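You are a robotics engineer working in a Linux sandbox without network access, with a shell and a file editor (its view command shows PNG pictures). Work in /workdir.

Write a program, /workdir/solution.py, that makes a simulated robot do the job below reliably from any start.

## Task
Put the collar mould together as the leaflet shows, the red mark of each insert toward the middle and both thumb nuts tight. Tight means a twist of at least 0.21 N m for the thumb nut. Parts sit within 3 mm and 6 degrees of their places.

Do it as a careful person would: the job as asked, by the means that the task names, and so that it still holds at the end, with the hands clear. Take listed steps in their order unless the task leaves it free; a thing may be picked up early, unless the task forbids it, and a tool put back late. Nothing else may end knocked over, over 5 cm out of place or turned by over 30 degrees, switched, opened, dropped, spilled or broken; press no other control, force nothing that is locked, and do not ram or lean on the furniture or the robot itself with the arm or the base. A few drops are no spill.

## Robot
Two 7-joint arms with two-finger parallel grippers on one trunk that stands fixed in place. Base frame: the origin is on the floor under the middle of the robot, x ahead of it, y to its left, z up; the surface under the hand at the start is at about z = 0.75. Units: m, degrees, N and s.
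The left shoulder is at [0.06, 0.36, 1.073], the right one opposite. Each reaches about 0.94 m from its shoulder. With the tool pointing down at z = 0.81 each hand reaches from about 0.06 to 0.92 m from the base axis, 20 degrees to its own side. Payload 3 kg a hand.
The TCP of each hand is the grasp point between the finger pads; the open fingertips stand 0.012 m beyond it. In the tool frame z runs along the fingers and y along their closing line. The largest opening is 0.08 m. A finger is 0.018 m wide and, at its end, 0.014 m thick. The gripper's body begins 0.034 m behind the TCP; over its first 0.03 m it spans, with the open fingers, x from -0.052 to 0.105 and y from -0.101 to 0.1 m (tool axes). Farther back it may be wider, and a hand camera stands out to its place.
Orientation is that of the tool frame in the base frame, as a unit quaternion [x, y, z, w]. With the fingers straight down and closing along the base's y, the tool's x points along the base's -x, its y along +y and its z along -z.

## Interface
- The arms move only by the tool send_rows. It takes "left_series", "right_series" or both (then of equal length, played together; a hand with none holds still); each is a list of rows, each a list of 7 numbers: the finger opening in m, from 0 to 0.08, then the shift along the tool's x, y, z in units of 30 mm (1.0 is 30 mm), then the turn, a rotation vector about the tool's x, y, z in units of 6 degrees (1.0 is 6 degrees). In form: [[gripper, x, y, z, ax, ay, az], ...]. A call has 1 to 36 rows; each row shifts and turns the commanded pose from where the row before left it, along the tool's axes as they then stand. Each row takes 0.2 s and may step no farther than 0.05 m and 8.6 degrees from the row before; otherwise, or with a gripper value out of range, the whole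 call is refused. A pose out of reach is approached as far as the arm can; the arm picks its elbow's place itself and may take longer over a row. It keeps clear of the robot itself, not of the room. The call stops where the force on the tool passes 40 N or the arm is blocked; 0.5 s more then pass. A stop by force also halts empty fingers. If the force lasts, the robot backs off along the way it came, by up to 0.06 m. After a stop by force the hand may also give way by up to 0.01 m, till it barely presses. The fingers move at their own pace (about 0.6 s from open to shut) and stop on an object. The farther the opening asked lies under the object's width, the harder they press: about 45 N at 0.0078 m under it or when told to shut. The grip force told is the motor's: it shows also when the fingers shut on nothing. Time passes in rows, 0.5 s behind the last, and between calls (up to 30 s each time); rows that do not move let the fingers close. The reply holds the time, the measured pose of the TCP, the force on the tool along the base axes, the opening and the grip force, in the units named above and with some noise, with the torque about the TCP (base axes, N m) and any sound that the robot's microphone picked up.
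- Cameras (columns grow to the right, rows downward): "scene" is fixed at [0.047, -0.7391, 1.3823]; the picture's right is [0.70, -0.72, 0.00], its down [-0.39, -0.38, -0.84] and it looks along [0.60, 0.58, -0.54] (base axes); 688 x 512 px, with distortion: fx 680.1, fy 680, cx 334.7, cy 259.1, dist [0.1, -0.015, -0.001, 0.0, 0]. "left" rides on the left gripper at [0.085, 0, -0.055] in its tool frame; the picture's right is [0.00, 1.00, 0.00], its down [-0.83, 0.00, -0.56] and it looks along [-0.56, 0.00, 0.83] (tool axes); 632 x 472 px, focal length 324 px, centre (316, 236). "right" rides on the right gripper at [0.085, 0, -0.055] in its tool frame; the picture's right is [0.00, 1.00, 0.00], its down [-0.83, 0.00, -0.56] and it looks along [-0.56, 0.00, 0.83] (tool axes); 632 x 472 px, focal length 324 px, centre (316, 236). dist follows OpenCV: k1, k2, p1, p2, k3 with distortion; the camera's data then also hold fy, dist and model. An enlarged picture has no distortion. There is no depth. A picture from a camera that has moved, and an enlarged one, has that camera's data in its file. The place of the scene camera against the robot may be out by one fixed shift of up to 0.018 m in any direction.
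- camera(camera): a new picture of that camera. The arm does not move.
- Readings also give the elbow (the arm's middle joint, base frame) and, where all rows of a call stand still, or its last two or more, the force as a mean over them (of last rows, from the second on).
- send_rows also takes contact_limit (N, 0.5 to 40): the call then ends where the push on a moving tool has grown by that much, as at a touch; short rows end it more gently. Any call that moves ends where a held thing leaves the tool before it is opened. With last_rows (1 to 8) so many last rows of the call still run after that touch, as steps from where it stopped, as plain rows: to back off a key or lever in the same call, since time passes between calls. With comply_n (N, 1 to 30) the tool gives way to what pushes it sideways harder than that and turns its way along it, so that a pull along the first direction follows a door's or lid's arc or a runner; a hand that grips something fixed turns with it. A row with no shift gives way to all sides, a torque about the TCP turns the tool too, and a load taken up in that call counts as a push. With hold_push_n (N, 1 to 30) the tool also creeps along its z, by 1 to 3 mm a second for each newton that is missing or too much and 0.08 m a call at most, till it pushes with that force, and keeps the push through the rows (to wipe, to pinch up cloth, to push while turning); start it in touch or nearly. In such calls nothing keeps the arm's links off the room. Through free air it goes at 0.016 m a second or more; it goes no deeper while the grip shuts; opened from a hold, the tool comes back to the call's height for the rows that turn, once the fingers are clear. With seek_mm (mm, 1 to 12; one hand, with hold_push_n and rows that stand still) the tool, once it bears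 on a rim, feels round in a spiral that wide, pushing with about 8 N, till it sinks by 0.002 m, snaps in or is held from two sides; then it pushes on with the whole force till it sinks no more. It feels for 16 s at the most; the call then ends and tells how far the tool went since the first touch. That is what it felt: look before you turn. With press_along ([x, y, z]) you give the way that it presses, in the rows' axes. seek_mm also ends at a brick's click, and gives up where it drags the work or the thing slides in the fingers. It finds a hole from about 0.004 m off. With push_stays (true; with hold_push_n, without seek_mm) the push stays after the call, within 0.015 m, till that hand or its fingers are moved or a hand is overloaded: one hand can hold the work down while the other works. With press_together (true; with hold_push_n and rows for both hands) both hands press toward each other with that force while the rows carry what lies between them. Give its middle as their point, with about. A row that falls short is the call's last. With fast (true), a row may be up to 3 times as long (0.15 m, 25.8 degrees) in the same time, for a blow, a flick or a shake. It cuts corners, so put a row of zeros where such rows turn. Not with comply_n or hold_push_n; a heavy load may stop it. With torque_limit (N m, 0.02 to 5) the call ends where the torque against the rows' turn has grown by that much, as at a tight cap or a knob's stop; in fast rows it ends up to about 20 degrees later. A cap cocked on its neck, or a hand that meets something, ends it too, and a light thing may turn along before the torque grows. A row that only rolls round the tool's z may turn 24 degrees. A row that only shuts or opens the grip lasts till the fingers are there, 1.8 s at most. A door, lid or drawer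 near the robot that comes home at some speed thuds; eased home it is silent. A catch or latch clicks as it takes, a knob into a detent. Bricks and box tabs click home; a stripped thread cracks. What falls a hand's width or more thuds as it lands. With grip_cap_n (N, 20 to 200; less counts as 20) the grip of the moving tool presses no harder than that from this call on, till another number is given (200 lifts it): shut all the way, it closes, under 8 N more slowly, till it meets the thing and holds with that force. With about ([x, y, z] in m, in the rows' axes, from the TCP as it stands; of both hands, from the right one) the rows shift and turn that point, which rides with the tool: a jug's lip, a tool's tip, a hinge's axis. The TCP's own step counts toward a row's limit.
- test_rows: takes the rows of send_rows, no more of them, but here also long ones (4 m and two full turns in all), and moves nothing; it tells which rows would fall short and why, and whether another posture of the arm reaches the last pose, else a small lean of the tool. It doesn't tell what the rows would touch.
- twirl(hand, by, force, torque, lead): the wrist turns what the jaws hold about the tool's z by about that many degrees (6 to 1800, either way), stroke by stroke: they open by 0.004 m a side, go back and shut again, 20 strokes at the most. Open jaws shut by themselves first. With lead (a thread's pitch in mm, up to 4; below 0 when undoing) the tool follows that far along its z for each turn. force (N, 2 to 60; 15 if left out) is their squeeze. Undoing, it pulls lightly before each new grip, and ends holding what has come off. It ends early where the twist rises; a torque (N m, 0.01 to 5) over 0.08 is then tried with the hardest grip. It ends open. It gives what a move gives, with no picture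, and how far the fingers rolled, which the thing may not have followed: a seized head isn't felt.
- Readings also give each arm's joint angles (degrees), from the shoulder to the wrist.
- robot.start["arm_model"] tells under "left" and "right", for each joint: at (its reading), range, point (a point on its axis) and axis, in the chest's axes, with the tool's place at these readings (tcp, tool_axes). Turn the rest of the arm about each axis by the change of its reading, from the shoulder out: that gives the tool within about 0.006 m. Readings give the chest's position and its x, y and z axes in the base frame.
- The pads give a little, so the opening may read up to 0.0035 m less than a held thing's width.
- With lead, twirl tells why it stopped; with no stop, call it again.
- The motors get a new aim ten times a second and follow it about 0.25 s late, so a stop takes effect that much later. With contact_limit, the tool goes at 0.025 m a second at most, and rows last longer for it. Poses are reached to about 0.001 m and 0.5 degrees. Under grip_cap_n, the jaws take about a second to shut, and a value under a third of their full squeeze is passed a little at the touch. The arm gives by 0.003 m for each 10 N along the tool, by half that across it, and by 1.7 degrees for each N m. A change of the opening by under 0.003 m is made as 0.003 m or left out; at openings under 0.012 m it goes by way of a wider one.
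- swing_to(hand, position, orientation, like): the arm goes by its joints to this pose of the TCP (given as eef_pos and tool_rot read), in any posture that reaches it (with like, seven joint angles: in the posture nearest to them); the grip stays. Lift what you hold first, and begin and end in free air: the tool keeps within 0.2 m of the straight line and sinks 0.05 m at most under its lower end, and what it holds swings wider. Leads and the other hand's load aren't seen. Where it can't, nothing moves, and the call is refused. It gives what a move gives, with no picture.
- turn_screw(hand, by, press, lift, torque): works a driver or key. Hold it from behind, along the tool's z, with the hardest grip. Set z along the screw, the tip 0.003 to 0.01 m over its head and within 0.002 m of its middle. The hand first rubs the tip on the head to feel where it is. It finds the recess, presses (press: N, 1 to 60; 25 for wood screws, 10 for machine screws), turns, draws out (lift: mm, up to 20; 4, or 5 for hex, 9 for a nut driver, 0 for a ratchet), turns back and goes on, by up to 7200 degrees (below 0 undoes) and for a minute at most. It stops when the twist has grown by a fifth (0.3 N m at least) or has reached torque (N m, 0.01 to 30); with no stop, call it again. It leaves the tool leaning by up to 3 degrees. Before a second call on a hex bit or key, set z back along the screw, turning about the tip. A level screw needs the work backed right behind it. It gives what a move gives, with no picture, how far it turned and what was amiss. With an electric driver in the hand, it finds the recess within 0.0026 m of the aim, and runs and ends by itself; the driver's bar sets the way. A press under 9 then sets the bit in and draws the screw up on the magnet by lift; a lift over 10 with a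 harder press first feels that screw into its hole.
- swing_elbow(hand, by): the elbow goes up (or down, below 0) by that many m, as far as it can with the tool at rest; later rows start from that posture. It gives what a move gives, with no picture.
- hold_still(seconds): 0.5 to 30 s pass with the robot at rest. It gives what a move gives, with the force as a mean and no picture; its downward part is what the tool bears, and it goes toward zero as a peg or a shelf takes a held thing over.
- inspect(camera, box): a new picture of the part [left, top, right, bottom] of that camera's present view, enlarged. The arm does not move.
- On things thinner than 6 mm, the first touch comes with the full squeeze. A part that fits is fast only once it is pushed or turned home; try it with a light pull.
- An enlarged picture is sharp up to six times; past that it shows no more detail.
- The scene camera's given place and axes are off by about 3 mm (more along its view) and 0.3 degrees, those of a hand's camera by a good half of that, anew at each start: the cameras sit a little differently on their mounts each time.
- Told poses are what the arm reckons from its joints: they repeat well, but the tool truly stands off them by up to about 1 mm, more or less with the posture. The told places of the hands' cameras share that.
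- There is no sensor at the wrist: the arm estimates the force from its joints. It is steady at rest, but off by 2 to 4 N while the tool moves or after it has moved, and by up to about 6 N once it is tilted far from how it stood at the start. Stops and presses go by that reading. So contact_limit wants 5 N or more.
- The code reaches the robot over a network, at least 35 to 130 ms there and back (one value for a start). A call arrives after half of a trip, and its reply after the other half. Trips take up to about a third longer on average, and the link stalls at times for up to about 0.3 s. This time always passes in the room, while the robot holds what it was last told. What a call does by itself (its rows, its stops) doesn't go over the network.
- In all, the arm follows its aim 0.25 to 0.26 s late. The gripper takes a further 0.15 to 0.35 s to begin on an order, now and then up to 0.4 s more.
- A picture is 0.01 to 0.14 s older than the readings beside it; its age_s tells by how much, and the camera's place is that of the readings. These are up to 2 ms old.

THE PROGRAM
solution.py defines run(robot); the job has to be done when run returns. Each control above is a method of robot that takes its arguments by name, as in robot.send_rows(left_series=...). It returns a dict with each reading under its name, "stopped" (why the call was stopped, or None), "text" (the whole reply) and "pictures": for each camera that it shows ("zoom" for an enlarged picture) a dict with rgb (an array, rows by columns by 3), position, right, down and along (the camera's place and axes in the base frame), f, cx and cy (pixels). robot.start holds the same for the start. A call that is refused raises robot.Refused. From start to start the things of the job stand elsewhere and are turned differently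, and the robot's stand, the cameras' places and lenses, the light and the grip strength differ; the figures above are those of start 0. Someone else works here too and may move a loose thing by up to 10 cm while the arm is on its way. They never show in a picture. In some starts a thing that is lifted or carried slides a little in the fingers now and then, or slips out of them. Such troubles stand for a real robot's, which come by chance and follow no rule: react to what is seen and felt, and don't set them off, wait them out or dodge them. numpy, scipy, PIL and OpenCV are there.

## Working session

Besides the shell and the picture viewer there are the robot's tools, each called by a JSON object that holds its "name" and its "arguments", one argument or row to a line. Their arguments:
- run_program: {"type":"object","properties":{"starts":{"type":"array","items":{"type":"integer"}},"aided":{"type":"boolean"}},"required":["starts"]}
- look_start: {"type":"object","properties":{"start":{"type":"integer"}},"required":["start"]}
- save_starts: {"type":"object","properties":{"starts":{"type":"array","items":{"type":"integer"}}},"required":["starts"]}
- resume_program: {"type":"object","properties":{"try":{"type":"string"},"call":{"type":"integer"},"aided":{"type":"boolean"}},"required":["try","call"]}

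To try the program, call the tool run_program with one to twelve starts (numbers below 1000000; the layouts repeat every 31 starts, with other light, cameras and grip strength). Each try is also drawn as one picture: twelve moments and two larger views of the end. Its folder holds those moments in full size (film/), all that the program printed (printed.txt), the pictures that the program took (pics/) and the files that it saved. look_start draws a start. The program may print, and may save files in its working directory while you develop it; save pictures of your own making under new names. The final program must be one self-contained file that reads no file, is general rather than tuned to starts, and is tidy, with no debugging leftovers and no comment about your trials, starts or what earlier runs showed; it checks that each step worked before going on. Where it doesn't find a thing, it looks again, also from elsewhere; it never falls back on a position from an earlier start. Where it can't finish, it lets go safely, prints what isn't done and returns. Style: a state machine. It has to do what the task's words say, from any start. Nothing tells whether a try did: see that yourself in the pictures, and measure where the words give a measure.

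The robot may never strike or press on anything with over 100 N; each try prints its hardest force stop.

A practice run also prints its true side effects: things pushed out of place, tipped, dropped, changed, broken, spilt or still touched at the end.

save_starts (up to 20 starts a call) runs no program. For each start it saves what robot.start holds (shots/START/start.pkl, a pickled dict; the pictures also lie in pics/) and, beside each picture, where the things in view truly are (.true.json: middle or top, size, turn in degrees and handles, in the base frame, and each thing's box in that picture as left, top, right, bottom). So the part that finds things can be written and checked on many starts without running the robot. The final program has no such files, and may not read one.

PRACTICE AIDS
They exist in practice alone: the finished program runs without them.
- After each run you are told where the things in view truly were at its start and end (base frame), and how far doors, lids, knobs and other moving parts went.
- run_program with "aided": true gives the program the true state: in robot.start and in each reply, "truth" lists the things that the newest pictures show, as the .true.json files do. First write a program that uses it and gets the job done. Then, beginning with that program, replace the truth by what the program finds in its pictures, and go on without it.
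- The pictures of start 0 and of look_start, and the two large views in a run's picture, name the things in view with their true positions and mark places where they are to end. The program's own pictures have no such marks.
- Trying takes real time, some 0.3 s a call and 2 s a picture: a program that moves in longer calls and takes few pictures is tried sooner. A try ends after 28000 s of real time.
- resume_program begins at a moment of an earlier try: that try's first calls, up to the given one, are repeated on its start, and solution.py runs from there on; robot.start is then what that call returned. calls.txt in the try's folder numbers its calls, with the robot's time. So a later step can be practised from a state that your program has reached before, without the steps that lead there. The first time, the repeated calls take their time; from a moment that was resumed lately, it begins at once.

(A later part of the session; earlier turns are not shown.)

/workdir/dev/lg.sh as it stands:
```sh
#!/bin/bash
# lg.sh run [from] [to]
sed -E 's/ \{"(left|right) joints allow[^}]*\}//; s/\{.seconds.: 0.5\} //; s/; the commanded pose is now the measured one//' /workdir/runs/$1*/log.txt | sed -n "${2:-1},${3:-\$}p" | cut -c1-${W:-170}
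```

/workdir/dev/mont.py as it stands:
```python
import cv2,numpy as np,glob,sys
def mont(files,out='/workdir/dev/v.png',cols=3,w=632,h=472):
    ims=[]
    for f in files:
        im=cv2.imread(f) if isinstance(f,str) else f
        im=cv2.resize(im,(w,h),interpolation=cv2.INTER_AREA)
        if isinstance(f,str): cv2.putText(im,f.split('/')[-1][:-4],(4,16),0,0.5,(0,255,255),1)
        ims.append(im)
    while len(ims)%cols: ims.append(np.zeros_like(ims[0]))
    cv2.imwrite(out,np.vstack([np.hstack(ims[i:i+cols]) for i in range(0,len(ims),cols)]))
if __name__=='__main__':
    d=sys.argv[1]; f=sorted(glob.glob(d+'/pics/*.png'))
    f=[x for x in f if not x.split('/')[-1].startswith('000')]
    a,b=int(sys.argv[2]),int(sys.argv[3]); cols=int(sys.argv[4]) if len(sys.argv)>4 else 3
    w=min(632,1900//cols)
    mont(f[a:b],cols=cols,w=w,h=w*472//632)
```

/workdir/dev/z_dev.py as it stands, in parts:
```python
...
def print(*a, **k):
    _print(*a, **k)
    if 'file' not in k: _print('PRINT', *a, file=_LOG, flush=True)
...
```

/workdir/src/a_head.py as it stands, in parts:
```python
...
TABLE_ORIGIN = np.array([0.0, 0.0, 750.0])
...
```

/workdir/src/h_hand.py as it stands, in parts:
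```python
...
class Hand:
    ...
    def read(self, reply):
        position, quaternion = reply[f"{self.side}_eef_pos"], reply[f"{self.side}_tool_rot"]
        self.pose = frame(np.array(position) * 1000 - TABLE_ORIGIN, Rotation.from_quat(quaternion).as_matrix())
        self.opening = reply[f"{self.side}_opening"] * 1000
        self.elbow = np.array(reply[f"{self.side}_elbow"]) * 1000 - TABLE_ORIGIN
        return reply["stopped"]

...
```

```bash
cd /workdir; W=200 dev/lg.sh 028_start8 788 882; cat dev/dv.py dev/t31.py dev/t34.py
```

```text
TAKE_NUT t=953 call 589
  #590 956.3 r send_11  (498.6 -258.1 429.9 y0.0 t0.3) o42.4 g0 F[0 0 0] T-0.06 el[  34 -385  648]  
  #591 959.6 l send_10  (731.7 46.1 120.5 y59.7 t0.0) o42.8 g0 F[ 1  0 -2] T-0.08 el[308 208 471]  
  #592 960.6 l hold_0 (731.7 46.0 120.5 y59.7 t0.0) o42.8 g0 F[ 1  0 -2] T-0.07 el[308 208 471]  
    fit v[151] n2394 (696.5 -45.5 -0.3 y69.8 t0.0) moved [-0.7  0.4 -0.3] share 0.85
    fit v[151, 152] n184 (729.9 46.7 60.3 y69.8 t0.2) moved [-0.6 -0.1  0.3] share 0.83
    fit v[151, 152] n184 (729.9 46.7 60.3 y69.8 t0.2) moved [-0.6 -0.1  0.6] share 0.83
  #595 962.8 l send_2  (729.2 46.0 94.3 y60.2 t0.0) o42.8 g0 F[0 1 0] T-0.04 el[312 205 462]  
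  #596 964.2 l send_4 {'contact_limit': 9} (729.8 46.8 79.7 y59.7 t0.0) o42.8 g0 F[ 0  0 -1] T0.10 el[315 204 454]  
  #597 965.8 l send_1  (729.9 46.7 79.8 y59.7 t0.0) o30.0 g24 F[ 1  0 -1] T0.12 el[315 204 454]  
RUN_DOWN t=966 call 597
  #598 969.7 l send_12 {'torque_limit': 0.35, 'hold_push_n': 4} (729.7 46.7 78.9 y159.6 t0.1) o30.0 g24 F[-3 -1  3] T0.00 el[360 303 438]  
  #599 974.5 l send_13  (729.8 46.7 77.5 y60.0 t0.3) o30.4 g24 F[ 1 -1  0] T-0.09 el[317 206 453]  
  #600 977.5 l send_12 {'torque_limit': 0.35} (729.3 46.5 76.6 y160.0 t0.1) o30.4 g24 F[-3 -2  1] T0.05 el[361 305 436]  
  #601 981.6 l send_13  (730.0 47.1 75.4 y60.0 t0.0) o30.4 g24 F[0 0 0] T-0.16 el[318 208 453]  
  #602 985.4 l send_12 {'torque_limit': 0.35} (729.6 46.5 74.8 y-175.1 t0.0) o30.4 g24 F[-1 -2 -1] T0.08 el[359 297 439] stopped in row 12 (left hand): the torque grew by the amount asked 
  #603 989.5 l send_12  (729.4 46.1 74.7 y60.0 t0.1) o30.4 g24 F[-1  1 -1] T-0.03 el[319 208 452]  
  #604 992.9 l send_12 {'torque_limit': 0.35} (730.1 46.3 73.7 y159.6 t0.1) o30.4 g24 F[ 1  0 -1] T-0.01 el[363 306 433]  
  #605 997.2 l send_13  (729.6 46.4 73.5 y60.3 t0.3) o30.4 g24 F[0 0 0] T-0.03 el[319 209 452]  
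  #606 1000.6 l send_12 {'torque_limit': 0.35} (729.6 46.5 72.8 y159.8 t0.1) o30.4 g24 F[ 0 -1 -1] T0.08 el[363 306 432]  
  #607 1004.9 l send_13  (729.3 46.0 72.2 y60.2 t0.4) o30.4 g24 F[ 0  1 -1] T-0.17 el[320 209 450]  
  #608 1009.5 l send_12 {'torque_limit': 0.35} (730.0 46.3 71.2 y159.9 t0.2) o30.4 g24 F[-1 -1  0] T0.05 el[364 305 431]  
  #609 1014.4 l send_13  (729.6 46.3 72.6 y60.0 t0.3) o30.4 g24 F[-3 -1  1] T-0.04 el[320 210 452]  
  #610 1018.7 l send_12 {'torque_limit': 0.35} (730.1 46.3 71.8 y159.7 t0.1) o30.0 g24 F[1 0 1] T0.03 el[364 306 431]  
TIGHTEN t=1019 call 610
  #611 1023.1 l send_13  (729.7 46.2 71.5 y59.9 t0.2) o30.4 g23 F[ 2  0 -1] T-0.07 el[320 210 451]  
  #612 1028.0 l send_18 {'torque_limit': 0.3} (729.6 46.6 71.1 y-39.9 t0.2) o30.4 g24 F[-1  2 -1] T-0.04 el[339 249 452]  
  #613 1031.0 l send_7  (729.8 46.4 71.2 y59.7 t0.3) o30.0 g24 F[ 1  0 -1] T0.02 el[321 211 451]  
  #614 1035.1 l send_18 {'torque_limit': 0.3} (729.8 46.5 70.9 y-40.1 t0.2) o30.0 g24 F[ 0  0 -2] T-0.14 el[340 250 451]  
  #615 1038.1 l send_7  (729.5 46.3 70.8 y60.1 t0.3) o30.4 g23 F[2 0 0] T-0.15 el[320 211 451]  
  #616 1043.0 l send_18 {'torque_limit': 0.3} (729.2 46.8 70.4 y-39.9 t0.3) o30.4 g24 F[ 0  0 -1] T-0.04 el[340 251 452]  
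  #617 1046.1 l send_7  (729.6 46.8 72.4 y59.6 t0.2) o30.0 g24 F[-2  1  0] T-0.16 el[320 211 452]  
  #618 1050.2 l send_18 {'torque_limit': 0.3} (729.6 46.7 72.1 y-24.8 t0.3) o30.0 g24 F[ 1  2 -2] T-0.23 el[336 245 453] stopped in row 16 (left hand): the torque grew by the amount asked 
  #619 1053.3 l send_6  (729.7 47.0 71.9 y60.5 t0.2) o30.0 g24 F[-1  0  1] T0.18 el[321 212 452]  
  #620 1060.2 l send_18 {'torque_limit': 0.3} (729.6 46.7 71.9 y-39.6 t0.3) o30.4 g24 F[-1  0  1] T0.00 el[339 251 453]  
  #621 1063.3 l send_7  (729.7 47.2 70.5 y60.1 t0.3) o30.0 g24 F[-1  0  0] T-0.02 el[321 212 452]  
  #622 1066.1 l send_18 {'torque_limit': 0.3} (729.5 46.8 70.5 y39.3 t0.0) o30.4 g24 F[-2  2 -1] T-0.04 el[325 220 452] stopped in row 5 (left hand): the torque grew by the amount asked 
  #623 1067.4 l send_3  (729.3 46.7 70.6 y60.3 t0.1) o30.0 g24 F[ 0 -2 -1] T-0.02 el[321 212 451]  
  #624 1073.2 l send_18 {'torque_limit': 0.3} (729.6 46.7 70.4 y-33.7 t0.1) o30.4 g24 F[ 0 -1 -1] T-0.12 el[339 249 452] stopped in row 18 (left hand): the torque grew by the amount asked 
  #625 1076.2 l send_6  (729.4 46.9 70.5 y60.0 t0.3) o30.0 g24 F[ 1  1 -1] T0.01 el[321 212 451]  
  #626 1078.8 l send_18 {'torque_limit': 0.3} (729.2 46.8 70.4 y27.8 t0.0) o30.4 g24 F[0 0 0] T-0.01 el[328 225 453] stopped in row 7 (left hand): the torque grew by the amount asked 
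  #627 1081.4 l send_4  (729.1 46.4 70.3 y59.9 t0.3) o30.0 g24 F[ 4  0 -2] T0.06 el[322 213 452]  
  #628 1086.8 l send_18 {'torque_limit': 0.3} (729.6 46.7 70.2 y-39.9 t0.0) o30.4 g24 F[ 0  0 -1] T0.03 el[340 252 451]  
  #629 1087.9 l send_1  (729.6 46.7 70.2 y-39.9 t0.0) o42.4 g0 F[ 0  0 -1] T-0.05 el[340 252 451]  
  #630 1089.4 l send_5  (729.2 46.3 115.0 y-39.9 t0.0) o42.4 g0 F[ 0  0 -2] T-0.04 el[330 256 474]  
  #631 1090.5 l hold_0 (729.2 46.2 115.2 y-39.9 t0.0) o42.4 g0 F[-1  0 -2] T-0.05 el[331 256 474]  
    fit v[153] n2394 (696.6 -45.4 -0.2 y70.1 t0.0) moved [ 0.1 -0.6 -0.2] share 0.75
    fit v[153, 154] n184 (729.7 46.8 52.5 y70.1 t1.4) moved [-0.3 -0.2 -1.4] share 0.79
    fit v[153, 154] n184 (729.6 46.8 52.6 y70.1 t1.5) moved [-0.4 -0.1 -1.7] share 0.79
PRINT tighten: the nut is not tight
RECOVER t=1090 call 633
SURVEY t=1090 call 633
  #634 1093.7 l send_10  (500.4 261.6 430.3 y0.2 t0.3) o42.4 g0 F[ 1  0 -1] T-0.11 el[ 31 359 648]  
  #635 1096.0 l send_5  (656.1 160.2 326.5 y-0.2 t7.9) o80.0 g0 F[ 1  0 -1] T-0.22 el[234 313 596]  
  #636 1097.0 l hold_0 (656.1 160.2 326.4 y-0.2 t7.9) o80.0 g0 F[ 1  0 -1] T-0.22 el[234 313 596]  
  #638 1098.7 r send_5  (656.5 -161.2 325.1 y-0.1 t8.1) o80.0 g0 F[-2  0  2] T-0.18 el[ 230 -296  595]  
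  #639 1099.7 r hold_0 (656.4 -161.1 324.0 y-0.1 t8.1) o80.0 g0 F[0 0 0] T-0.32 el[ 230 -296  595]  
  #641 1105.4 l send_3  (657.1 288.0 324.2 y-0.2 t7.9) o80.0 g0 F[ 1  1 -2] T-0.16 el[215 345 610]  
  #642 1106.4 l hold_0 (657.1 287.9 324.1 y-0.2 t7.9) o80.0 g0 F[ 1  1 -2] T-0.15 el[215 345 610]  
  #644 1107.8 r send_4  (656.7 -340.2 325.5 y0.0 t8.1) o80.0 g0 F[-1  0  1] T-0.10 el[ 213 -343  611]  
  #645 1108.9 r hold_0 (656.9 -340.3 325.6 y-0.1 t8.1) o80.0 g0 F[-1  1  1] T-0.11 el[ 213 -342  611]  
  things ['moul(696.8 -45.6 0.0 y69.8 t0.0)', 'pin (825.2 -329.9 0.0 y96.0 t0.0)', 'leaf(911.3 -23.8 0.0 y-93.6 t0.0)']
  mounts [array([ 85.8,  -0.8, -56. ]), array([ 83.6,  -1. , -55.7])]
HUNT t=1109 call 646
CHOOSE t=1109 call 646
TAKE_NUT t=1109 call 646
  #647 1116.8 r send_5  (499.2 -260.2 429.7 y0.0 t0.4) o80.0 g0 F[-1 -1  1] T-0.10 el[  32 -377  648]  
  #648 1119.2 l send_9  (732.1 46.9 112.7 y60.6 t0.4) o42.0 g0 F[ 0  2 -1] T-0.02 el[322 232 470]  
  #649 1120.2 l hold_0 (731.8 46.6 112.6 y60.4 t0.2) o42.0 g0 F[ 1  1 -1] T0.03 el[322 232 471]  
    fit v[159] n2394 (696.3 -45.4 -0.3 y69.9 t0.0) moved [ 0.2  0.2 -0.3] share 0.84
    fit v[159, 160] n184 (729.5 46.9 52.5 y69.9 t0.1) moved [-0.7 -0.  -1.2] share 0.84
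    fit v[159, 160] n184 (729.4 46.9 52.5 y69.9 t0.2) moved [-0.7 -0.  -2.1] share 0.84
  #652 1122.5 l send_2  (728.8 48.3 86.1 y59.9 t0.3) o42.0 g0 F[ 1  0 -1] T-0.05 el[325 231 463]  
  #653 1124.4 l send_3 {'contact_limit': 9} (730.3 47.2 73.2 y59.8 t0.3) o42.0 g0 F[ 0  0 -2] T-0.07 el[329 228 453]  
  #654 1126.0 l send_1  (729.6 47.5 72.9 y59.7 t0.3) o30.0 g24 F[ 3  0 -2] T-0.01 el[329 229 453]  
RUN_DOWN t=1126 call 654
  #655 1127.4 l send_12 {'torque_limit': 0.35, 'hold_push_n': 4} (729.4 46.6 71.0 y35.2 t0.1) o30.4 g24 F[ 0  1 -1] T0.05 el[333 237 453] stopped in row 3 (left hand): the torque grew by the amount as
  #656 1129.9 l send_4  (729.7 47.4 70.7 y59.6 t0.0) o30.4 g24 F[ 2  0 -3] T0.09 el[329 228 453]  
  #657 1133.3 l send_12 {'torque_limit': 0.35} (730.0 46.9 70.9 y160.0 t0.2) o30.4 g24 F[0 0 0] T-0.03 el[369 321 421]  
TIGHTEN t=1133 call 657
  #658 1137.6 l send_13  (729.4 47.4 71.0 y59.7 t0.4) o30.4 g24 F[-3  2  2] T-0.11 el[328 227 454]  
  #659 1138.9 l send_18 {'torque_limit': 0.3} (728.7 46.7 71.2 y51.4 t0.4) o30.0 g24 F[0 0 0] T0.01 el[330 230 454] stopped in row 4 (left hand): the torque grew by the amount asked 
  #660 1140.9 l send_3  (728.5 46.5 70.8 y60.3 t0.3) o30.4 g24 F[ 0  0 -2] T0.06 el[328 227 454]  
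  #661 1142.1 l send_18 {'torque_limit': 0.3} (729.0 47.1 70.8 y54.7 t0.3) o30.0 g24 F[ 2 -1 -1] T-0.02 el[329 229 454] stopped in row 4 (left hand): the torque grew by the amount asked 
  #662 1143.2 l send_1  (729.0 47.1 70.8 y54.7 t0.3) o42.0 g0 F[ 0  0 -1] T0.03 el[329 229 454]  
  #663 1144.8 l send_5  (729.1 47.2 115.9 y54.7 t0.3) o42.0 g0 F[ 1  0 -2] T-0.16 el[320 234 476]  
  #664 1145.8 l hold_0 (729.2 47.2 115.8 y54.7 t0.3) o42.0 g0 F[ 1  0 -2] T-0.15 el[320 234 476]  
    fit v[161] n2394 (696.4 -44.8 -0.7 y70.1 t0.0) moved [ 0.1 -0.2 -0.7] share 0.89
    fit v[161, 162] n184 (729.3 47.4 52.6 y70.1 t0.4) moved [-0.5 -0.2 -0.7] share 0.85
    fit v[161, 162] n184 (729.3 47.3 52.7 y70.1 t0.4) moved [-0.6 -0.3 -2.6] share 0.87
PRINT the thumb nut is tight
CHOOSE t=1146 call 666
FINISH t=1146 call 666
  #667 1148.9 l send_10  (499.3 260.0 429.6 y-0.1 t0.2) o42.0 g0 F[ 0  0 -2] T-0.05 el[ 31 373 648]  
PRINT the mould is together and both nuts are tight
import glob,pickle,json,sys,os
src=''.join(open(f).read() for f in sorted(glob.glob('/workdir/src/[a-z]_*.py')))
DBG=[]
exec(compile(src,'sol','exec'))
from mont import mont
def mkview(t,opening=80.,mount=None):
    return View(t[1],frame(t[2]*1000-TABLE_ORIGIN,t[3]),opening,mount)
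def startview(s,side):
    r=pickle.load(open(f'/workdir/shots/{s}/start.pkl','rb'))
    return View(r['pictures'][side],frame(np.array(r[side+'_eef_pos'])*1000-TABLE_ORIGIN,Rotation.from_quat(r[side+'_tool_rot']).as_matrix()),r[side+'_opening']*1000)
def rect(v,pose,xr,yr,s=10,gain=1.5,g=5):
    xs=np.arange(xr[0],xr[1],1/s); ys=np.arange(yr[1],yr[0],-1/s)
    X=np.stack(np.broadcast_arrays(xs[None,:],ys[:,None],0.),-1)
    im=np.clip(sample(v.rgb,v.project(apply(pose,X)))*gain,0,255).astype(np.uint8)[:,:,::-1].copy()
    for x in np.arange(np.ceil(xr[0]/g)*g,xr[1],g):
        u=int(round((x-xr[0])*s))
        if x%max(2*g,10 if s<10 else 0)==0: cv2.putText(im,'%d'%x,(u-8,12),0,.4,(0,255,255))
        for y in np.arange(np.ceil(yr[0]/g)*g,yr[1],g):
            w=int(round((yr[1]-y)*s)); cv2.circle(im,(u,w),1,(0,255,255),-1)
            if u<g*s and y%(2*g)==0: cv2.putText(im,'%d'%y,(2,w+4),0,.4,(0,255,255))
    return im
def overlay(v,items,k=1,gain=1.4,covered=True):
    im=cv2.resize(np.clip(v.rgb*gain,0,255).astype(np.uint8)[:,:,::-1],None,fx=k,fy=k,interpolation=cv2.INTER_CUBIC)
    for shape,pose in items:
        for u in v.edges(shape,pose,covered)[1]:
            cv2.circle(im,tuple(np.round(((u+.5)*k-.5)*16).astype(int)),14,(0,255,0),-1,cv2.LINE_AA,4)
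    return im
def stack(ims,cols):
    h=max(i.shape[0] for i in ims); w=max(i.shape[1] for i in ims)
    ims=[np.pad(i,((0,h-i.shape[0]),(0,w-i.shape[1]),(0,0))) for i in ims]
    while len(ims)%cols: ims.append(ims[0]*0)
    cv2.imwrite('/workdir/dev/v.png',np.vstack([np.hstack(ims[i:i+cols]) for i in range(0,len(ims),cols)]))
from scipy.optimize import least_squares
def refine(make,par,data,iters=4,window=.9,fixed=(),sig=3.):
    """data: list of (views,pose,leeway,axes,covered,args); jointly adjusts the shape's numbers and the poses"""
    par=dict(par); keys=[k for k in par if k not in fixed]; poses=[d[1] for d in data]; p0=dict(par)
    for it in range(iters):
        H=np.eye(len(keys))/sig**2; b=np.array([p0[k]-par[k] for k in keys])/sig**2; fr=[]
        for n,(views,start,lee,axes,cov,args) in enumerate(data):
            sh=make(par,*args); poses[n],q=fit(views,sh,poses[n],lee,1.2,axes,cov); pose=poses[n]; fr.append(q)
            alts=[make({**par,k:par[k]+.01},*args) for k in keys]
            Js=[];Ks=[];os_=[];ws=[]
            for v in views:
                eye=apply(inverse(pose),v.eye)
                def allpts(s):
                    t=Shape(); t.points,t.tangents,t.sunken,t.stems=s.points,s.tangents,s.sunken,s.stems; return t.seen_from(eye)
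                P,T=allpts(sh); sunk=np.r_[sh.sunken,np.zeros(len(P)-len(sh.sunken),bool)]
                vis=sunk|~sh.hides(P,eye,-.4); W=apply(pose,P); px=v.project(W); vis&=v.inside(px)
                if cov: vis&=~v.cover.hides(W,v.eye,1.)
                if vis.sum()<6: continue
                W=W[vis]; px=px[vis]; nr=unit(v.project(W+.2*T[vis]@pose[:3,:3].T)-px)[:,::-1]*[-1,1]
                size=v.pixel_size(W.mean(0)); win=max(1.5,window/size); o,c=v.nearest_edges(px,nr,win)
                sl=np.stack([((v.project(W+.1*a)-px)*nr).sum(1)*10 for a in np.eye(3)],1)
                Js.append(np.hstack([sl@axes,np.radians(np.cross(W-pose[:3,3],sl))@axes]))
                K=[]
                for a in alts:
                    Q=allpts(a)[0]
                    K.append(((v.project(apply(pose,Q[vis]))-px)*nr).sum(1)*100 if len(Q)==len(P) else np.zeros(len(px)))
                Ks.append(np.stack(K,1)); os_.append(o); ws.append(c/(1+(o/(.5*win))**2)**2/(4*max(1,.4/size)**2))
            if not Js: continue
            J=np.vstack(Js);K=np.vstack(Ks);o=np.concatenate(os_);w=np.concatenate(ws)
            lee=np.array(lee,float)+1e-6; A=J.T@(J*w[:,None])+np.diag(1/lee**2); B=J.T@(K*w[:,None])
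            ch=np.r_[axes.T@(pose[:3,3]-start[:3,3]),axes.T@turn_vector(pose[:3,:3]@start[:3,:3].T)]
            H+=K.T@(K*w[:,None])-B.T@np.linalg.solve(A,B); b+=K.T@(w*o)-B.T@np.linalg.solve(A,J.T@(w*o)-ch/lee**2)
        d=np.linalg.solve(H,b)
        for k,x in zip(keys,d): par[k]+=float(np.clip(x,-.7,.7))
        print({k:round(x,2) for k,x in par.items()},'found %.2f min %.2f'%(np.mean(fr),np.min(fr)))
    return par,poses
np.set_printoptions(precision=2,suppress=True,linewidth=200)
def side_of(t): return t[1].get('camera') or None
def tpose(t):
    return at(t['centre'][0]*1000,t['centre'][1]*1000,round(t['foot_top_z'][0]*1000-750),t['yaw'])
_M={}
def mount_of(s,side):
    if (s,side) not in _M: _M[s,side]=find_mount([startview(s,side)])
    return _M[s,side]
def best_side(t,s):
    """which hand took this stored picture"""
    v=mkview(t); return v
KIND={'mould base':'base','cavity insert':'insert','core pin':'core pin','guide pin':'guide pin','cover plate':'plate','sprue bush':'bush','thumb nut':'nut','pin block':'block','leaflet':'leaflet'}
def tp(t): return tpose(t)@at(0,-96,0) if t['name']=='leaflet' else tpose(t)
def load_surveys():
    out=[]
    for s,ms,T in pickle.load(open('/workdir/dev/sv.pkl','rb')):
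        S=pickle.load(open(f'/workdir/runs/009_start{s}/sh.pkl','rb'))
        out.append((s,[mkview(t,80,m) for t,m in zip(S,ms)],T))
    return out
from dv import *
import time,re,ast
K={k.name:k for k in KINDS}
def cases():
    out=[]
    for run in ('026_start3','026_start12','026_start14','027_start2','027_start9','027_start20','027_start27'):
        S=pickle.load(open(f'/workdir/runs/{run}/sh.pkl','rb'))
        T=[ast.literal_eval(l[6:]) for l in open(f'/workdir/runs/{run}/log.txt') if l.startswith('TRUTH')]
        C=[x for x in S if x[0]=='close']; H=[View(*x[1:5]) for x in S if x[0]=='high']
        cs=[]
        for a,b in zip(C[::2],C[1::2]):
            V=[View(*a[1:5]),View(*b[1:5])]
            t=min(T,key=lambda t:np.linalg.norm(np.array(t['centre'])*1000-TABLE_ORIGIN-V[0].tool[:3,3]-[10,0,-85]))
            c=np.array(t['centre'])*1000-TABLE_ORIGIN
            others=[Thing(K[o['name']],tp(o),K[o['name']].shape) for o in T if o is not t and o['name'] in K and o['tilt']<5 and span(np.array(o['centre'])*1000,c)>3]
            cs.append((V,K[t['name']],c,t,others))
        out.append((run,H,T,cs))
    return out
if __name__=='__main__':
  def locate_anyhow(views,kind,point,others):
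    pixel=views[0].project(point); relief=Relief(others); res=[]
    floors={0,*np.round(relief.height(point+grid(12,12),1))}&{0,17,30,42,54}
    tint=views[1].tints() if 0 else views[0].tints()
    for floor,tilt in itertools.product(floors,kind.tilts):
        rest=at(z=floor)@at_rest(kind,tilt)
        x,y,_=views[0].on_level(pixel,apply(rest,kind.middle)[2])
        yaws=np.arange(0,180 if kind in PINS else 360,5 if kind in PINS else 9) if tilt%180 else np.arange(0,kind.period or 1,4)
        pose=shifted_best(views[0],kind.shape,[at(x,y,0,yaw)@rest for yaw in yaws],grid(10,1))
        sh=among(kind.shape,pose,others)
        for _ in range(2): pose,share=fit(views,sh,pose,(2,2,.8,3,3,5),2)
        m=views[0].mask(kind.shape,pose); big=views[0].mask(kind.shape,pose,grown=14); tn=tint[kind.tint]
        for o in others: tn=tn&~(views[0].mask(o.shape,o.pose,1)&~m)
        iou=(m&tn).sum()/max(1,(m|(tn&big)).sum())
        res.append((share,iou,floor,tilt,pose,sum(len(v.edges(sh,pose)[0]) for v in views)))
    return res
  ims=[]
  for run,H,T,cs in cases():
    for V,kind,c,t,others in cs:
        t0=time.time(); res=locate_anyhow(V,kind,c+[3,-4,0],others); res.sort(key=lambda r:-r[0]-r[1]*(kind is not CORE_PIN))
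        b=res[0]
        print(run[:3],kind.name[:6],'true',t['tilt'],int(c[2]),'err %.1f tilt %.0f'%(np.linalg.norm(apply(b[4],kind.middle)-c),tilt_of(b[4])),'|',' '.join('%d/%d:%.2f,%.2f'%(r[2],r[3],r[0],r[1]) for r in res[:4]),'%.0fs'%(time.time()-t0))
        if t['tilt']>5: ims.append(cv2.resize(overlay(V[1],[(kind.shape,b[4])])[60:-60,130:-130],(250,236),interpolation=cv2.INTER_AREA))
  stack(ims,7)
from t31 import *
ims=[]
for run,H,T,cs in cases():
    for V,kind,c,t,others in cs:
        t0=time.time(); p=locate_part(V,kind,c+[3,-4,0],others)
        if p is None: print(run[:3],kind.name[:6],t['tilt'],int(c[2]),'NONE'); continue
        q=settled(kind,p)
        print(run[:3],kind.name[:6],'true',t['tilt'],int(c[2]),'err %.1f tilt %.0f'%(np.linalg.norm(apply(p,kind.middle)-c),tilt_of(p)),'settled %.0f dz %.1f'%(tilt_of(q),apply(q,kind.middle)[2]-c[2]),'%.0fs'%(time.time()-t0),flush=True)
```

```bash
cd /workdir/dev; cat > t40.py <<'E'
from dv import *
S=pickle.load(open('/workdir/runs/028_start7/sh.pkl','rb'))
print(len(S))
for t in S[-1][5]: print(t)
print()
S=pickle.load(open('/workdir/runs/028_start8/sh.pkl','rb'))
last=None
for i,s in enumerate(S):
    g=[(np.round(np.array(t['centre'])*1000-TABLE_ORIGIN).tolist(),t['tilt'],t['yaw']) for t in s[5] if t['name']=='guide pin']
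    if 68<i<120 and g!=last: print(i,s[0],g)
    last=g
E
python t40.py; cat exp.sh; cat x7.py | head -80
```

```text
198
{'name': 'mould base', 'centre': [0.657, 0.048, 0.785], 'size': [0.24, 0.096, 0.07], 'yaw': -80.0, 'tilt': 0, 'foot_top_z': [0.75, 0.82]}
{'name': 'cavity insert', 'centre': [0.664, 0.013, 0.779], 'size': [0.051, 0.044, 0.026], 'yaw': 100.0, 'tilt': 0, 'foot_top_z': [0.766, 0.792]}
{'name': 'core pin', 'centre': [0.632, -0.146, 0.774], 'size': [0.009, 0.009, 0.041], 'yaw': -88.0, 'tilt': 0, 'foot_top_z': [0.754, 0.795]}
{'name': 'guide pin', 'centre': [0.771, 0.096, 0.77], 'size': [0.012, 0.012, 0.041], 'yaw': -17.0, 'tilt': 0, 'foot_top_z': [0.75, 0.791]}
{'name': 'cavity insert', 'centre': [0.652, 0.084, 0.788], 'size': [0.051, 0.044, 0.026], 'yaw': 8.0, 'tilt': 90, 'foot_top_z': [0.755, 0.821]}
{'name': 'core pin', 'centre': [0.633, -0.185, 0.774], 'size': [0.009, 0.009, 0.041], 'yaw': -88.0, 'tilt': 0, 'foot_top_z': [0.754, 0.795]}
{'name': 'guide pin', 'centre': [0.539, -0.239, 0.77], 'size': [0.012, 0.012, 0.041], 'yaw': -99.0, 'tilt': 0, 'foot_top_z': [0.75, 0.791]}
{'name': 'cover plate', 'centre': [0.569, 0.308, 0.756], 'size': [0.23, 0.056, 0.012], 'yaw': 91.0, 'tilt': 0, 'foot_top_z': [0.75, 0.762]}
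{'name': 'sprue bush', 'centre': [0.539, -0.022, 0.761], 'size': [0.024, 0.024, 0.023], 'yaw': 146.0, 'tilt': 0, 'foot_top_z': [0.75, 0.773]}
{'name': 'thumb nut', 'centre': [0.791, -0.208, 0.759], 'size': [0.031, 0.031, 0.018], 'yaw': 165.0, 'tilt': 0, 'foot_top_z': [0.75, 0.768]}
{'name': 'thumb nut', 'centre': [0.717, -0.328, 0.759], 'size': [0.031, 0.031, 0.018], 'yaw': -146.0, 'tilt': 0, 'foot_top_z': [0.75, 0.768]}
{'name': 'pin block', 'centre': [0.634, -0.23, 0.758], 'size': [0.196, 0.052, 0.017], 'yaw': -88.0, 'tilt': 0, 'foot_top_z': [0.75, 0.767]}
{'name': 'leaflet', 'centre': [0.906, 0.062, 0.883], 'size': [0.42, 0.193, 0.265], 'yaw': -92.0, 'tilt': 0, 'foot_top_z': [0.75, 1.015]}

72 survey [([671.0, -115.0, 36.0], 0, -54.0), ([751.0, -334.0, 6.0], 90, 23.0)]
90 approach [([671.0, -115.0, 36.0], 0, -54.0), ([733.0, -397.0, 6.0], 90, 8.0)]
118 aim [([671.0, -115.0, 36.0], 0, -54.0), ([719.0, 25.0, 107.0], 180, -17.0)]
#!/bin/bash
cd /workdir; cat src/[a-z]_*.py dev/z_dev.py "$1" > solution.py; python -m py_compile solution.py

def _run(robot):
    job = Job(robot); job.survey()
    rng = np.random.default_rng(int(abs(job.base.place[0]) * 10))
    h = job.hands['right']; pl = job.planner()
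    probe = Thing(PLATE, at(520, -250), PLATE.shape)
    spot = pl.spots(Thing(INSERT, at(520, -250), INSERT.shape), Relief(job.things), np.array([520, -250, 0.]), None)
    for q in (0, 20, -30, -50, -60):
        best = None
        for sp in spot[::8][:40]:
            tools = np.array([tool_at(sp[:3, 3] + UP * 15, y, q) for y in range(0, 360, 15)])
            c = strain('right', tools) + Relief(job.things).crowding(tools, 24)
            if best is None or c.min() < best[0]: best = c.min(), tools[c.argmin()]
        _log('TOUCH', q, best[0], _p(best[1]))
        if not np.isfinite(best[0]): continue
        try:
            job.take_turn('right'); h.grip = 24.; h.travel(at(z=40) @ best[1], Relief(job.things)); h.move(at(z=6) @ best[1], step=12)
            h.send(h.rows([at(z=-10) @ best[1]], 1.5), contact_limit=7); h.look()
            h.move(at(z=40) @ best[1], step=12)
        except Trouble as e: print(e)
    todo = [t for k in (BUSH, NUT, CORE_PIN) for t in of_kind(job.things, k)]
    for n, thing in enumerate(todo):
        try:
            pl = job.planner()
            legs = pl.legs(thing.kind, thing.pose, thing.pose, pl.without(thing), False)
            if not legs or legs[0].cost > 3: continue
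            job.leg = legs[0]; job.leg.thing = thing; job.take_turn(job.leg.side)
            if job.approach() != job.grasp: continue
            job.grasp(); h = job.hand
            h.move(at(z=58) @ h.pose, step=25)
            p = h.pose[:3, 3]
            if thing.kind is not CORE_PIN:
                h.move(at(z=50) @ h.pose); h.move(tool_at(h.pose[:3, 3] - UP * 35, yaw_of(h.pose), rng.uniform(30, 60)))
            else: h.move(at(*rng.uniform(-3, 3, 2)) @ tool_at(h.pose[:3, 3], yaw_of(h.pose), rng.uniform(0, 8)))
            h.grip = 70.; h.send([h.row((0, 0, -8), (0, 0, 0))] + [h.row((0, 12, -4))] * 2)
            job.hold = None; job.things.remove(thing)
        except (Trouble, robot.Refused) as e:
            print('skip', e); job.hand.set_grip(70.)
    _T['state'] = 'high'
    x = min(job.base.place[0] - 40, 720)
    for ys in ((160, -160), (290, -340)):
        for (side, h), y in zip(job.hands.items(), ys):
            h.grip = 80.; h.travel(tool_at([max(x, 430), y, 325], 0, -8), Relief(job.things)); h.look()
    _T['state'] = 'close'
    seen = {}
    for s in _SH[-4:]:
        for t in s[5]: seen[t['name'], round(t['centre'][0], 2), round(t['centre'][1], 2)] = t
    for t in seen.values():
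        _log('TRUTH', t)
        if any(w in t['name'] for w in ('pin', 'nut', 'bush', 'insert')) and 'block' not in t['name']:
            c = np.array(t['centre']) * 1000 - TABLE_ORIGIN
            if c[2] < -5 or any(span(c, o.place) < 5 for o in job.things): continue
            side = 'left' if c[1] > 0 else 'right'; h = job.hands[side]
            try:
                job.take_turn(side); h.grip = 60.
                h.travel(tool_at([c[0] - 10, c[1], c[2] + 85], 0, 0), Relief(job.things)); h.look_closely(c, 45)
            except (Trouble, robot.Refused) as e: print('skip', e)
```

```bash
cd /workdir; grep -l "left the tool" runs/*/log.txt; grep -B6 "left the tool" runs/0{14,15,18,19,20,21,22,23,24,25,28}*/log.txt | grep -v "PRINT\|fit v" | cut -c1-190 | sed 's/runs\///; s/\/log.txt//' | grep -v "test {" | head -90
```

```text
runs/015_start8/log.txt
runs/016_start0/log.txt
runs/018_start3/log.txt
runs/018_start4/log.txt
runs/020_start8/log.txt
runs/022_start7/log.txt
runs/022_start8/log.txt
runs/026_start14/log.txt
runs/026_start3/log.txt
runs/027_start27/log.txt
runs/028_start7/log.txt
runs/028_start8/log.txt
015_start8-GRASP t=45 call 25
015_start8-  #26 46.2 r send_4  (745.1 -20.3 47.0 y17.2 t0.4) o29.6 F[0 0 1] T0.08 el[ 348 -229  406]  {"right joints allow a turn about the tool's z of": [120.0, -230.0]}
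015_start8-  #27 47.0 r send_1 {'contact_limit': 9} (746.0 -21.1 43.3 y17.4 t0.5) o29.6 F[1 1 1] T0.10 el[ 347 -229  407]  {"right joints allow a turn about the tool's z of": [1
015_start8-  #28 48.1 r send_1  (745.8 -20.7 43.4 y17.1 t0.5) o16.0 F[1 2 2] T-0.02 el[ 347 -229  407]  {"right joints allow a turn about the tool's z of": [120.0, -240.0]}
015_start8-SLIDE t=48 call 28
015_start8:  #29 51.6 r send_30  (725.3 -33.2 42.2 y43.4 t0.2) o0.0 F[ 0 -2  0] T-0.15 el[ 346 -247  433] stopped in row 14 (right hand): the held thing left the tool; the comma
--
015_start8-GRASP t=81 call 50
015_start8-  #51 83.1 r send_4  (744.4 -21.8 46.3 y17.7 t0.1) o29.6 F[-2  1  1] T-0.06 el[ 347 -231  409]  {"right joints allow a turn about the tool's z of": [120.0, -240.0]}
015_start8-  #52 83.8 r send_1 {'contact_limit': 9} (742.8 -21.8 43.2 y17.7 t0.2) o29.6 F[-1  0  0] T0.24 el[ 347 -231  409]  {"right joints allow a turn about the tool's z of":
015_start8-  #53 84.8 r send_1  (742.9 -21.8 43.2 y17.6 t0.2) o16.0 F[-1  0  0] T0.19 el[ 347 -231  409]  {"right joints allow a turn about the tool's z of": [120.0, -240.0]}
015_start8-SLIDE t=85 call 53
015_start8:  #54 87.8 r send_30  (723.1 -34.5 42.9 y43.5 t0.3) o0.0 F[ 0 -1  0] T0.06 el[ 346 -248  436] stopped in row 14 (right hand): the held thing left the tool; the comman
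--
015_start8-GRASP t=120 call 75
015_start8-  #76 122.5 r send_4  (741.8 -21.4 47.1 y18.1 t0.1) o29.6 F[ 0 -1 -1] T-0.11 el[ 347 -232  413]  {"right joints allow a turn about the tool's z of": [120.0, -230.0]}
015_start8-  #77 123.2 r send_1 {'contact_limit': 9} (741.3 -22.3 42.5 y18.1 t0.2) o29.6 F[-1 -1  0] T0.03 el[ 347 -232  411]  {"right joints allow a turn about the tool's z of"
015_start8-  #78 124.4 r send_1  (741.2 -22.5 42.5 y17.9 t0.3) o16.0 F[-1 -2  0] T-0.10 el[ 347 -231  409]  {"right joints allow a turn about the tool's z of": [120.0, -230.0]}
015_start8-SLIDE t=124 call 78
015_start8:  #79 127.4 r send_30  (721.3 -34.3 42.2 y44.8 t0.3) o0.0 F[-1 -1  0] T0.10 el[ 345 -249  437] stopped in row 14 (right hand): the held thing left the tool; the comma
--
015_start8-GRASP t=159 call 100
015_start8-  #101 160.5 r send_4  (739.2 -21.6 47.1 y18.2 t0.2) o29.6 F[-2 -1  1] T-0.11 el[ 346 -232  415]  {"right joints allow a turn about the tool's z of": [120.0, -240.0]}
015_start8-  #102 161.3 r send_1 {'contact_limit': 9} (739.2 -22.3 42.5 y18.2 t0.3) o29.6 F[-3 -1  1] T-0.04 el[ 347 -233  413]  {"right joints allow a turn about the tool's z o
015_start8-  #103 162.4 r send_1  (739.3 -22.1 42.4 y18.2 t0.3) o16.0 F[-3  0  1] T-0.01 el[ 347 -233  413]  {"right joints allow a turn about the tool's z of": [120.0, -240.0]}
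015_start8-SLIDE t=162 call 103
015_start8:  #104 165.5 r send_30  (719.6 -34.7 42.3 y45.2 t0.1) o0.0 F[-2 -2  2] T-0.06 el[ 345 -250  439] stopped in row 14 (right hand): the held thing left the tool; the com
--
015_start8-GRASP t=196 call 125
015_start8-  #126 197.4 r send_4  (737.8 -23.0 47.2 y19.2 t0.1) o29.6 F[0 0 1] T-0.03 el[ 346 -234  418]  {"right joints allow a turn about the tool's z of": [120.0, -230.0]}
015_start8-  #127 198.2 r send_1 {'contact_limit': 9} (736.8 -22.3 42.9 y18.6 t0.4) o29.6 F[-1 -1 -1] T0.08 el[ 347 -234  416]  {"right joints allow a turn about the tool's z of
015_start8-  #128 199.3 r send_1  (737.0 -22.9 42.2 y18.6 t0.3) o16.0 F[-1 -2 -1] T-0.19 el[ 347 -234  415]  {"right joints allow a turn about the tool's z of": [120.0, -240.0]}
015_start8-SLIDE t=199 call 128
015_start8:  #129 202.3 r send_30  (717.1 -34.3 42.4 y44.4 t0.4) o0.0 F[-4 -1  1] T-0.13 el[ 344 -249  440] stopped in row 14 (right hand): the held thing left the tool; the com
--
015_start8-GRASP t=233 call 150
015_start8-  #151 234.9 r send_4  (735.4 -23.1 47.4 y19.0 t0.3) o30.0 F[-2 -1  0] T-0.07 el[ 345 -234  422]  {"right joints allow a turn about the tool's z of": [120.0, -240.0]}
015_start8-  #152 235.6 r send_1 {'contact_limit': 9} (735.0 -22.5 42.7 y19.0 t0.3) o30.0 F[-1  0  1] T0.12 el[ 345 -234  419]  {"right joints allow a turn about the tool's z of
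015_start8-  #153 236.8 r send_1  (735.2 -22.9 42.9 y19.0 t0.3) o16.0 F[-1 -1  2] T-0.06 el[ 346 -233  418]  {"right joints allow a turn about the tool's z of": [120.0, -240.0]}
015_start8-SLIDE t=237 call 153
015_start8:  #154 239.9 r send_30  (710.7 -29.6 42.4 y42.3 t0.3) o0.0 F[-2  1  1] T-0.09 el[ 341 -247  445] stopped in row 13 (right hand): the held thing left the tool; the com
--
015_start8-GRASP t=270 call 175
015_start8-  #176 271.2 r send_4  (730.7 -21.0 46.4 y19.3 t0.1) o30.0 F[-2 -1  1] T0.08 el[ 344 -234  424]  {"right joints allow a turn about the tool's z of": [120.0, -240.0]}
015_start8-  #177 271.9 r send_1 {'contact_limit': 9} (730.7 -21.1 43.1 y19.3 t0.1) o30.0 F[-2 -2  1] T-0.13 el[ 344 -234  423]  {"right joints allow a turn about the tool's z o
015_start8-  #178 273.1 r send_1  (730.6 -20.7 43.3 y19.2 t0.4) o16.0 F[-3  0  0] T-0.12 el[ 345 -234  422]  {"right joints allow a turn about the tool's z of": [120.0, -240.0]}
015_start8-SLIDE t=273 call 178
015_start8:  #179 276.0 r send_30  (706.2 -27.3 43.6 y43.8 t0.3) o0.0 F[-1  0  1] T-0.25 el[ 341 -248  447] stopped in row 13 (right hand): the held thing left the tool; the com
--
015_start8-GRASP t=307 call 200
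015_start8-  #201 308.6 r send_4  (727.7 -18.0 46.9 y19.0 t0.1) o30.4 F[-2  0  0] T-0.06 el[ 343 -233  426]  {"right joints allow a turn about the tool's z of": [120.0, -240.0]}
015_start8-  #202 309.3 r send_1 {'contact_limit': 9} (726.6 -19.9 42.8 y19.0 t0.1) o30.4 F[-2  1 -1] T0.18 el[ 343 -233  425]  {"right joints allow a turn about the tool's z of
015_start8-  #203 310.5 r send_1  (726.3 -19.4 42.5 y19.0 t0.5) o16.0 F[-3  3 -1] T0.12 el[ 344 -234  424]  {"right joints allow a turn about the tool's z of": [120.0, -240.0]}
015_start8-SLIDE t=310 call 203
015_start8:  #204 313.7 r send_30  (707.0 -33.3 43.0 y45.8 t0.1) o0.0 F[-1  0  1] T-0.12 el[ 341 -252  449] stopped in row 14 (right hand): the held thing left the tool; the com
--
015_start8-GRASP t=345 call 225
015_start8-  #226 346.3 r send_4  (725.4 -20.7 47.0 y19.6 t0.2) o29.6 F[-2  0  2] T0.09 el[ 342 -235  430]  {"right joints allow a turn about the tool's z of": [120.0, -240.0]}
015_start8-  #227 347.1 r send_1 {'contact_limit': 9} (725.4 -20.5 43.0 y20.1 t0.3) o29.6 F[-2 -1  1] T0.12 el[ 343 -235  427]  {"right joints allow a turn about the tool's z of
015_start8-  #228 348.2 r send_1  (725.5 -20.5 43.1 y19.8 t0.3) o16.0 F[-1 -1  1] T0.01 el[ 343 -235  427]  {"right joints allow a turn about the tool's z of": [120.0, -240.0]}
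015_start8-SLIDE t=348 call 228
015_start8:  #229 351.6 r send_30  (708.2 -32.4 42.6 y45.4 t0.4) o0.0 F[-1  0  1] T-0.09 el[ 342 -251  447] stopped in row 14 (right hand): the held thing left the tool; the com
--
015_start8-GRASP t=380 call 250
015_start8-  #251 381.5 r send_4  (723.5 -18.1 46.8 y19.8 t0.2) o30.0 F[ 0 -1  2] T-0.11 el[ 341 -234  430]  {"right joints allow a turn about the tool's z of": [120.0, -240.0]}
015_start8-  #252 382.2 r send_1 {'contact_limit': 9} (723.9 -18.7 43.3 y19.3 t0.4) o30.0 F[-1 -1  1] T0.31 el[ 342 -234  429]  {"right joints allow a turn about the tool's z of
015_start8-  #253 383.4 r send_1  (723.8 -18.3 43.4 y19.5 t0.4) o16.0 F[-1  1  1] T0.20 el[ 342 -234  429]  {"right joints allow a turn about the tool's z of": [120.0, -240.0]}
015_start8-SLIDE t=383 call 253
015_start8:  #254 387.0 r send_30  (703.5 -29.2 43.0 y47.4 t0.3) o0.0 F[-2  0  0] T-0.05 el[ 341 -252  450] stopped in row 15 (right hand): the held thing left the tool; the com
--
015_start8-GRASP t=416 call 275
015_start8-  #276 417.4 r send_4  (721.4 -16.4 46.7 y19.9 t0.5) o29.6 F[-2  0  0] T0.12 el[ 342 -235  432]  {"right joints allow a turn about the tool's z of": [120.0, -240.0]}
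015_start8-  #277 418.2 r send_1 {'contact_limit': 9} (721.1 -16.9 42.8 y19.3 t0.2) o29.6 F[-1 -1  1] T0.12 el[ 341 -233  430]  {"right joints allow a turn about the tool's z of
015_start8-  #278 419.5 r send_1  (720.7 -16.6 43.1 y19.6 t0.2) o16.0 F[-1 -1  1] T0.12 el[ 341 -233  430]  {"right joints allow a turn about the tool's z of": [120.0, -240.0]}
015_start8-SLIDE t=420 call 278
015_start8:  #279 423.2 r send_30  (699.9 -26.5 42.8 y48.2 t0.5) o0.0 F[ 0 -2  0] T-0.07 el[ 339 -251  452] stopped in row 15 (right hand): the held thing left the tool; the com
--
018_start3-GRASP t=30 call 19
018_start3-  #20 32.3 r send_3  (563.1 -79.8 42.8 y-19.7 t0.5) o60.0 F[ 2 -2  1] T0.02 el[ 273 -262  550]  
018_start3-  #21 33.7 r send_4 {'contact_limit': 9} (563.1 -81.6 27.4 y-19.6 t0.3) o60.0 F[0 1 1] T0.10 el[ 281 -259  541]  
018_start3-  #22 35.4 r send_1  (563.3 -81.5 27.4 y-19.6 t0.4) o43.7 F[1 1 2] T0.04 el[ 281 -259  541]  
018_start3-CARRY t=35 call 22
018_start3-  #23 36.6 r send_3  (562.8 -82.2 81.5 y-19.6 t0.5) o43.7 F[ 1 -1 -4] T-0.10 el[ 255 -272  570]  
018_start3:  #24 37.8 r send_14  (582.7 -87.9 82.4 y0.5 t0.0) o12.5 F[ 1 -1  1] T-0.09 el[ 267 -281  563] stopped in row 3 (right hand): the held thing left the tool; the comman
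--
018_start3-RECOVER t=496 call 393
018_start3-  #394 497.6 l send_2  (643.0 -88.7 100.5 y-87.1 t10.4) o55.7 F[ 0  0 -5] T-0.17 el[277 179 486]  {'stops so far': 1}
018_start3:  #395 500.5 l send_9  (773.0 293.2 101.9 y-154.6 t9.9) o0.0 F[-1  1  0] T-0.15 el[354 336 464] stopped in row 9 (left hand): the held thing left the tool; the comman
--
018_start4-    mark 50 plain 0.86grep: runs/021*/log.txt: No such file or directory
```

```bash
cd /workdir; cat > dev/slips.py <<'E'
import glob,re,sys
for f in sorted(glob.glob('/workdir/runs/*/log.txt')):
    if f.split('/')[3][:3]<(sys.argv[1] if len(sys.argv)>1 else '016'): continue
    L=open(f).read().split('\n'); part=None; t0=None; state=None; n=0; held=0; out=[]; total=0
    for l in L:
        m=re.match(r'\s+leg (\w+ \w+)',l)
        if m: part=m.group(1)
        m=re.match(r'([A-Z_]+) t=(\d+)',l)
        if m:
            if m.group(1)=='CARRY' and state=='GRASP': t0=last; n+=1; p0=pos
            if m.group(1)=='RELEASE' and t0: total+=last-t0; t0=None
            state=m.group(1)
        m=re.match(r'\s+#\d+ ([\d.]+) .*?\(([-\d.]+) ([-\d.]+) ([-\d.]+) y',l)
        if m: last=float(m.group(1)); pos=[float(m.group(i)) for i in (2,3,4)]
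        if 'left the tool' in l and 'PRINT' not in l and t0 and 'base' not in (part or ''):
            out.append('%s#%d %s +%.1fs d%.0f z%.0f %s'%(part,n,state,last-t0,sum((a-b)**2 for a,b in zip(pos,p0))**.5,pos[2],re.search(r' o[\d.]+',l).group(0))); t0=None
    if n: print(f.split('/')[3],'carries',n,'held %.0fs'%total,out)
E
python dev/slips.py
```

```text
016_start0 carries 7 held 58s ['cover plate#7 CARRY +62.7s d293 z105  o0.0']
018_start0 carries 7 held 56s []
018_start3 carries 10 held 79s ['cavity insert#1 CARRY +2.4s d59 z82  o12.5', 'cover plate#10 RECOVER +37.0s d86 z102  o0.0']
018_start4 carries 14 held 57s ['cavity insert#2 CARRY +1.2s d54 z82  o33.6', 'cover plate#11 RECOVER +28.5s d60 z74  o0.0', 'cover plate#13 RECOVER +21.6s d66 z78  o0.0']
022_start0 carries 10 held 91s []
022_start14 carries 10 held 110s []
022_start7 carries 17 held 95s ['thumb nut#11 RECOVER +2.0s d22 z100  o0.0', 'thumb nut#12 CARRY +1.0s d21 z100  o0.0', 'thumb nut#13 CARRY +1.1s d21 z100  o0.0', 'thumb nut#14 RECOVER +2.1s d21 z100  o0.0', 'thumb nut#15 RECOVER +1.9s d21 z100  o18.6', 'thumb nut#16 CARRY +1.1s d21 z100  o0.0', 'thumb nut#17 CARRY +1.1s d21 z100  o0.0']
022_start8 carries 8 held 72s ['sprue bush#8 CARRY +1.5s d66 z92  o0.0']
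028_start1 carries 12 held 118s []
028_start10 carries 11 held 113s []
028_start7 carries 2 held 0s ['cavity insert#1 CARRY +3.4s d274 z110  o0.0', 'cavity insert#2 LOWER +8.3s d275 z62  o33.8']
028_start8 carries 13 held 103s ['cavity insert#2 CARRY +4.8s d341 z82  o32.8', 'guide pin#8 CARRY +1.1s d69 z105  o0.0']
```

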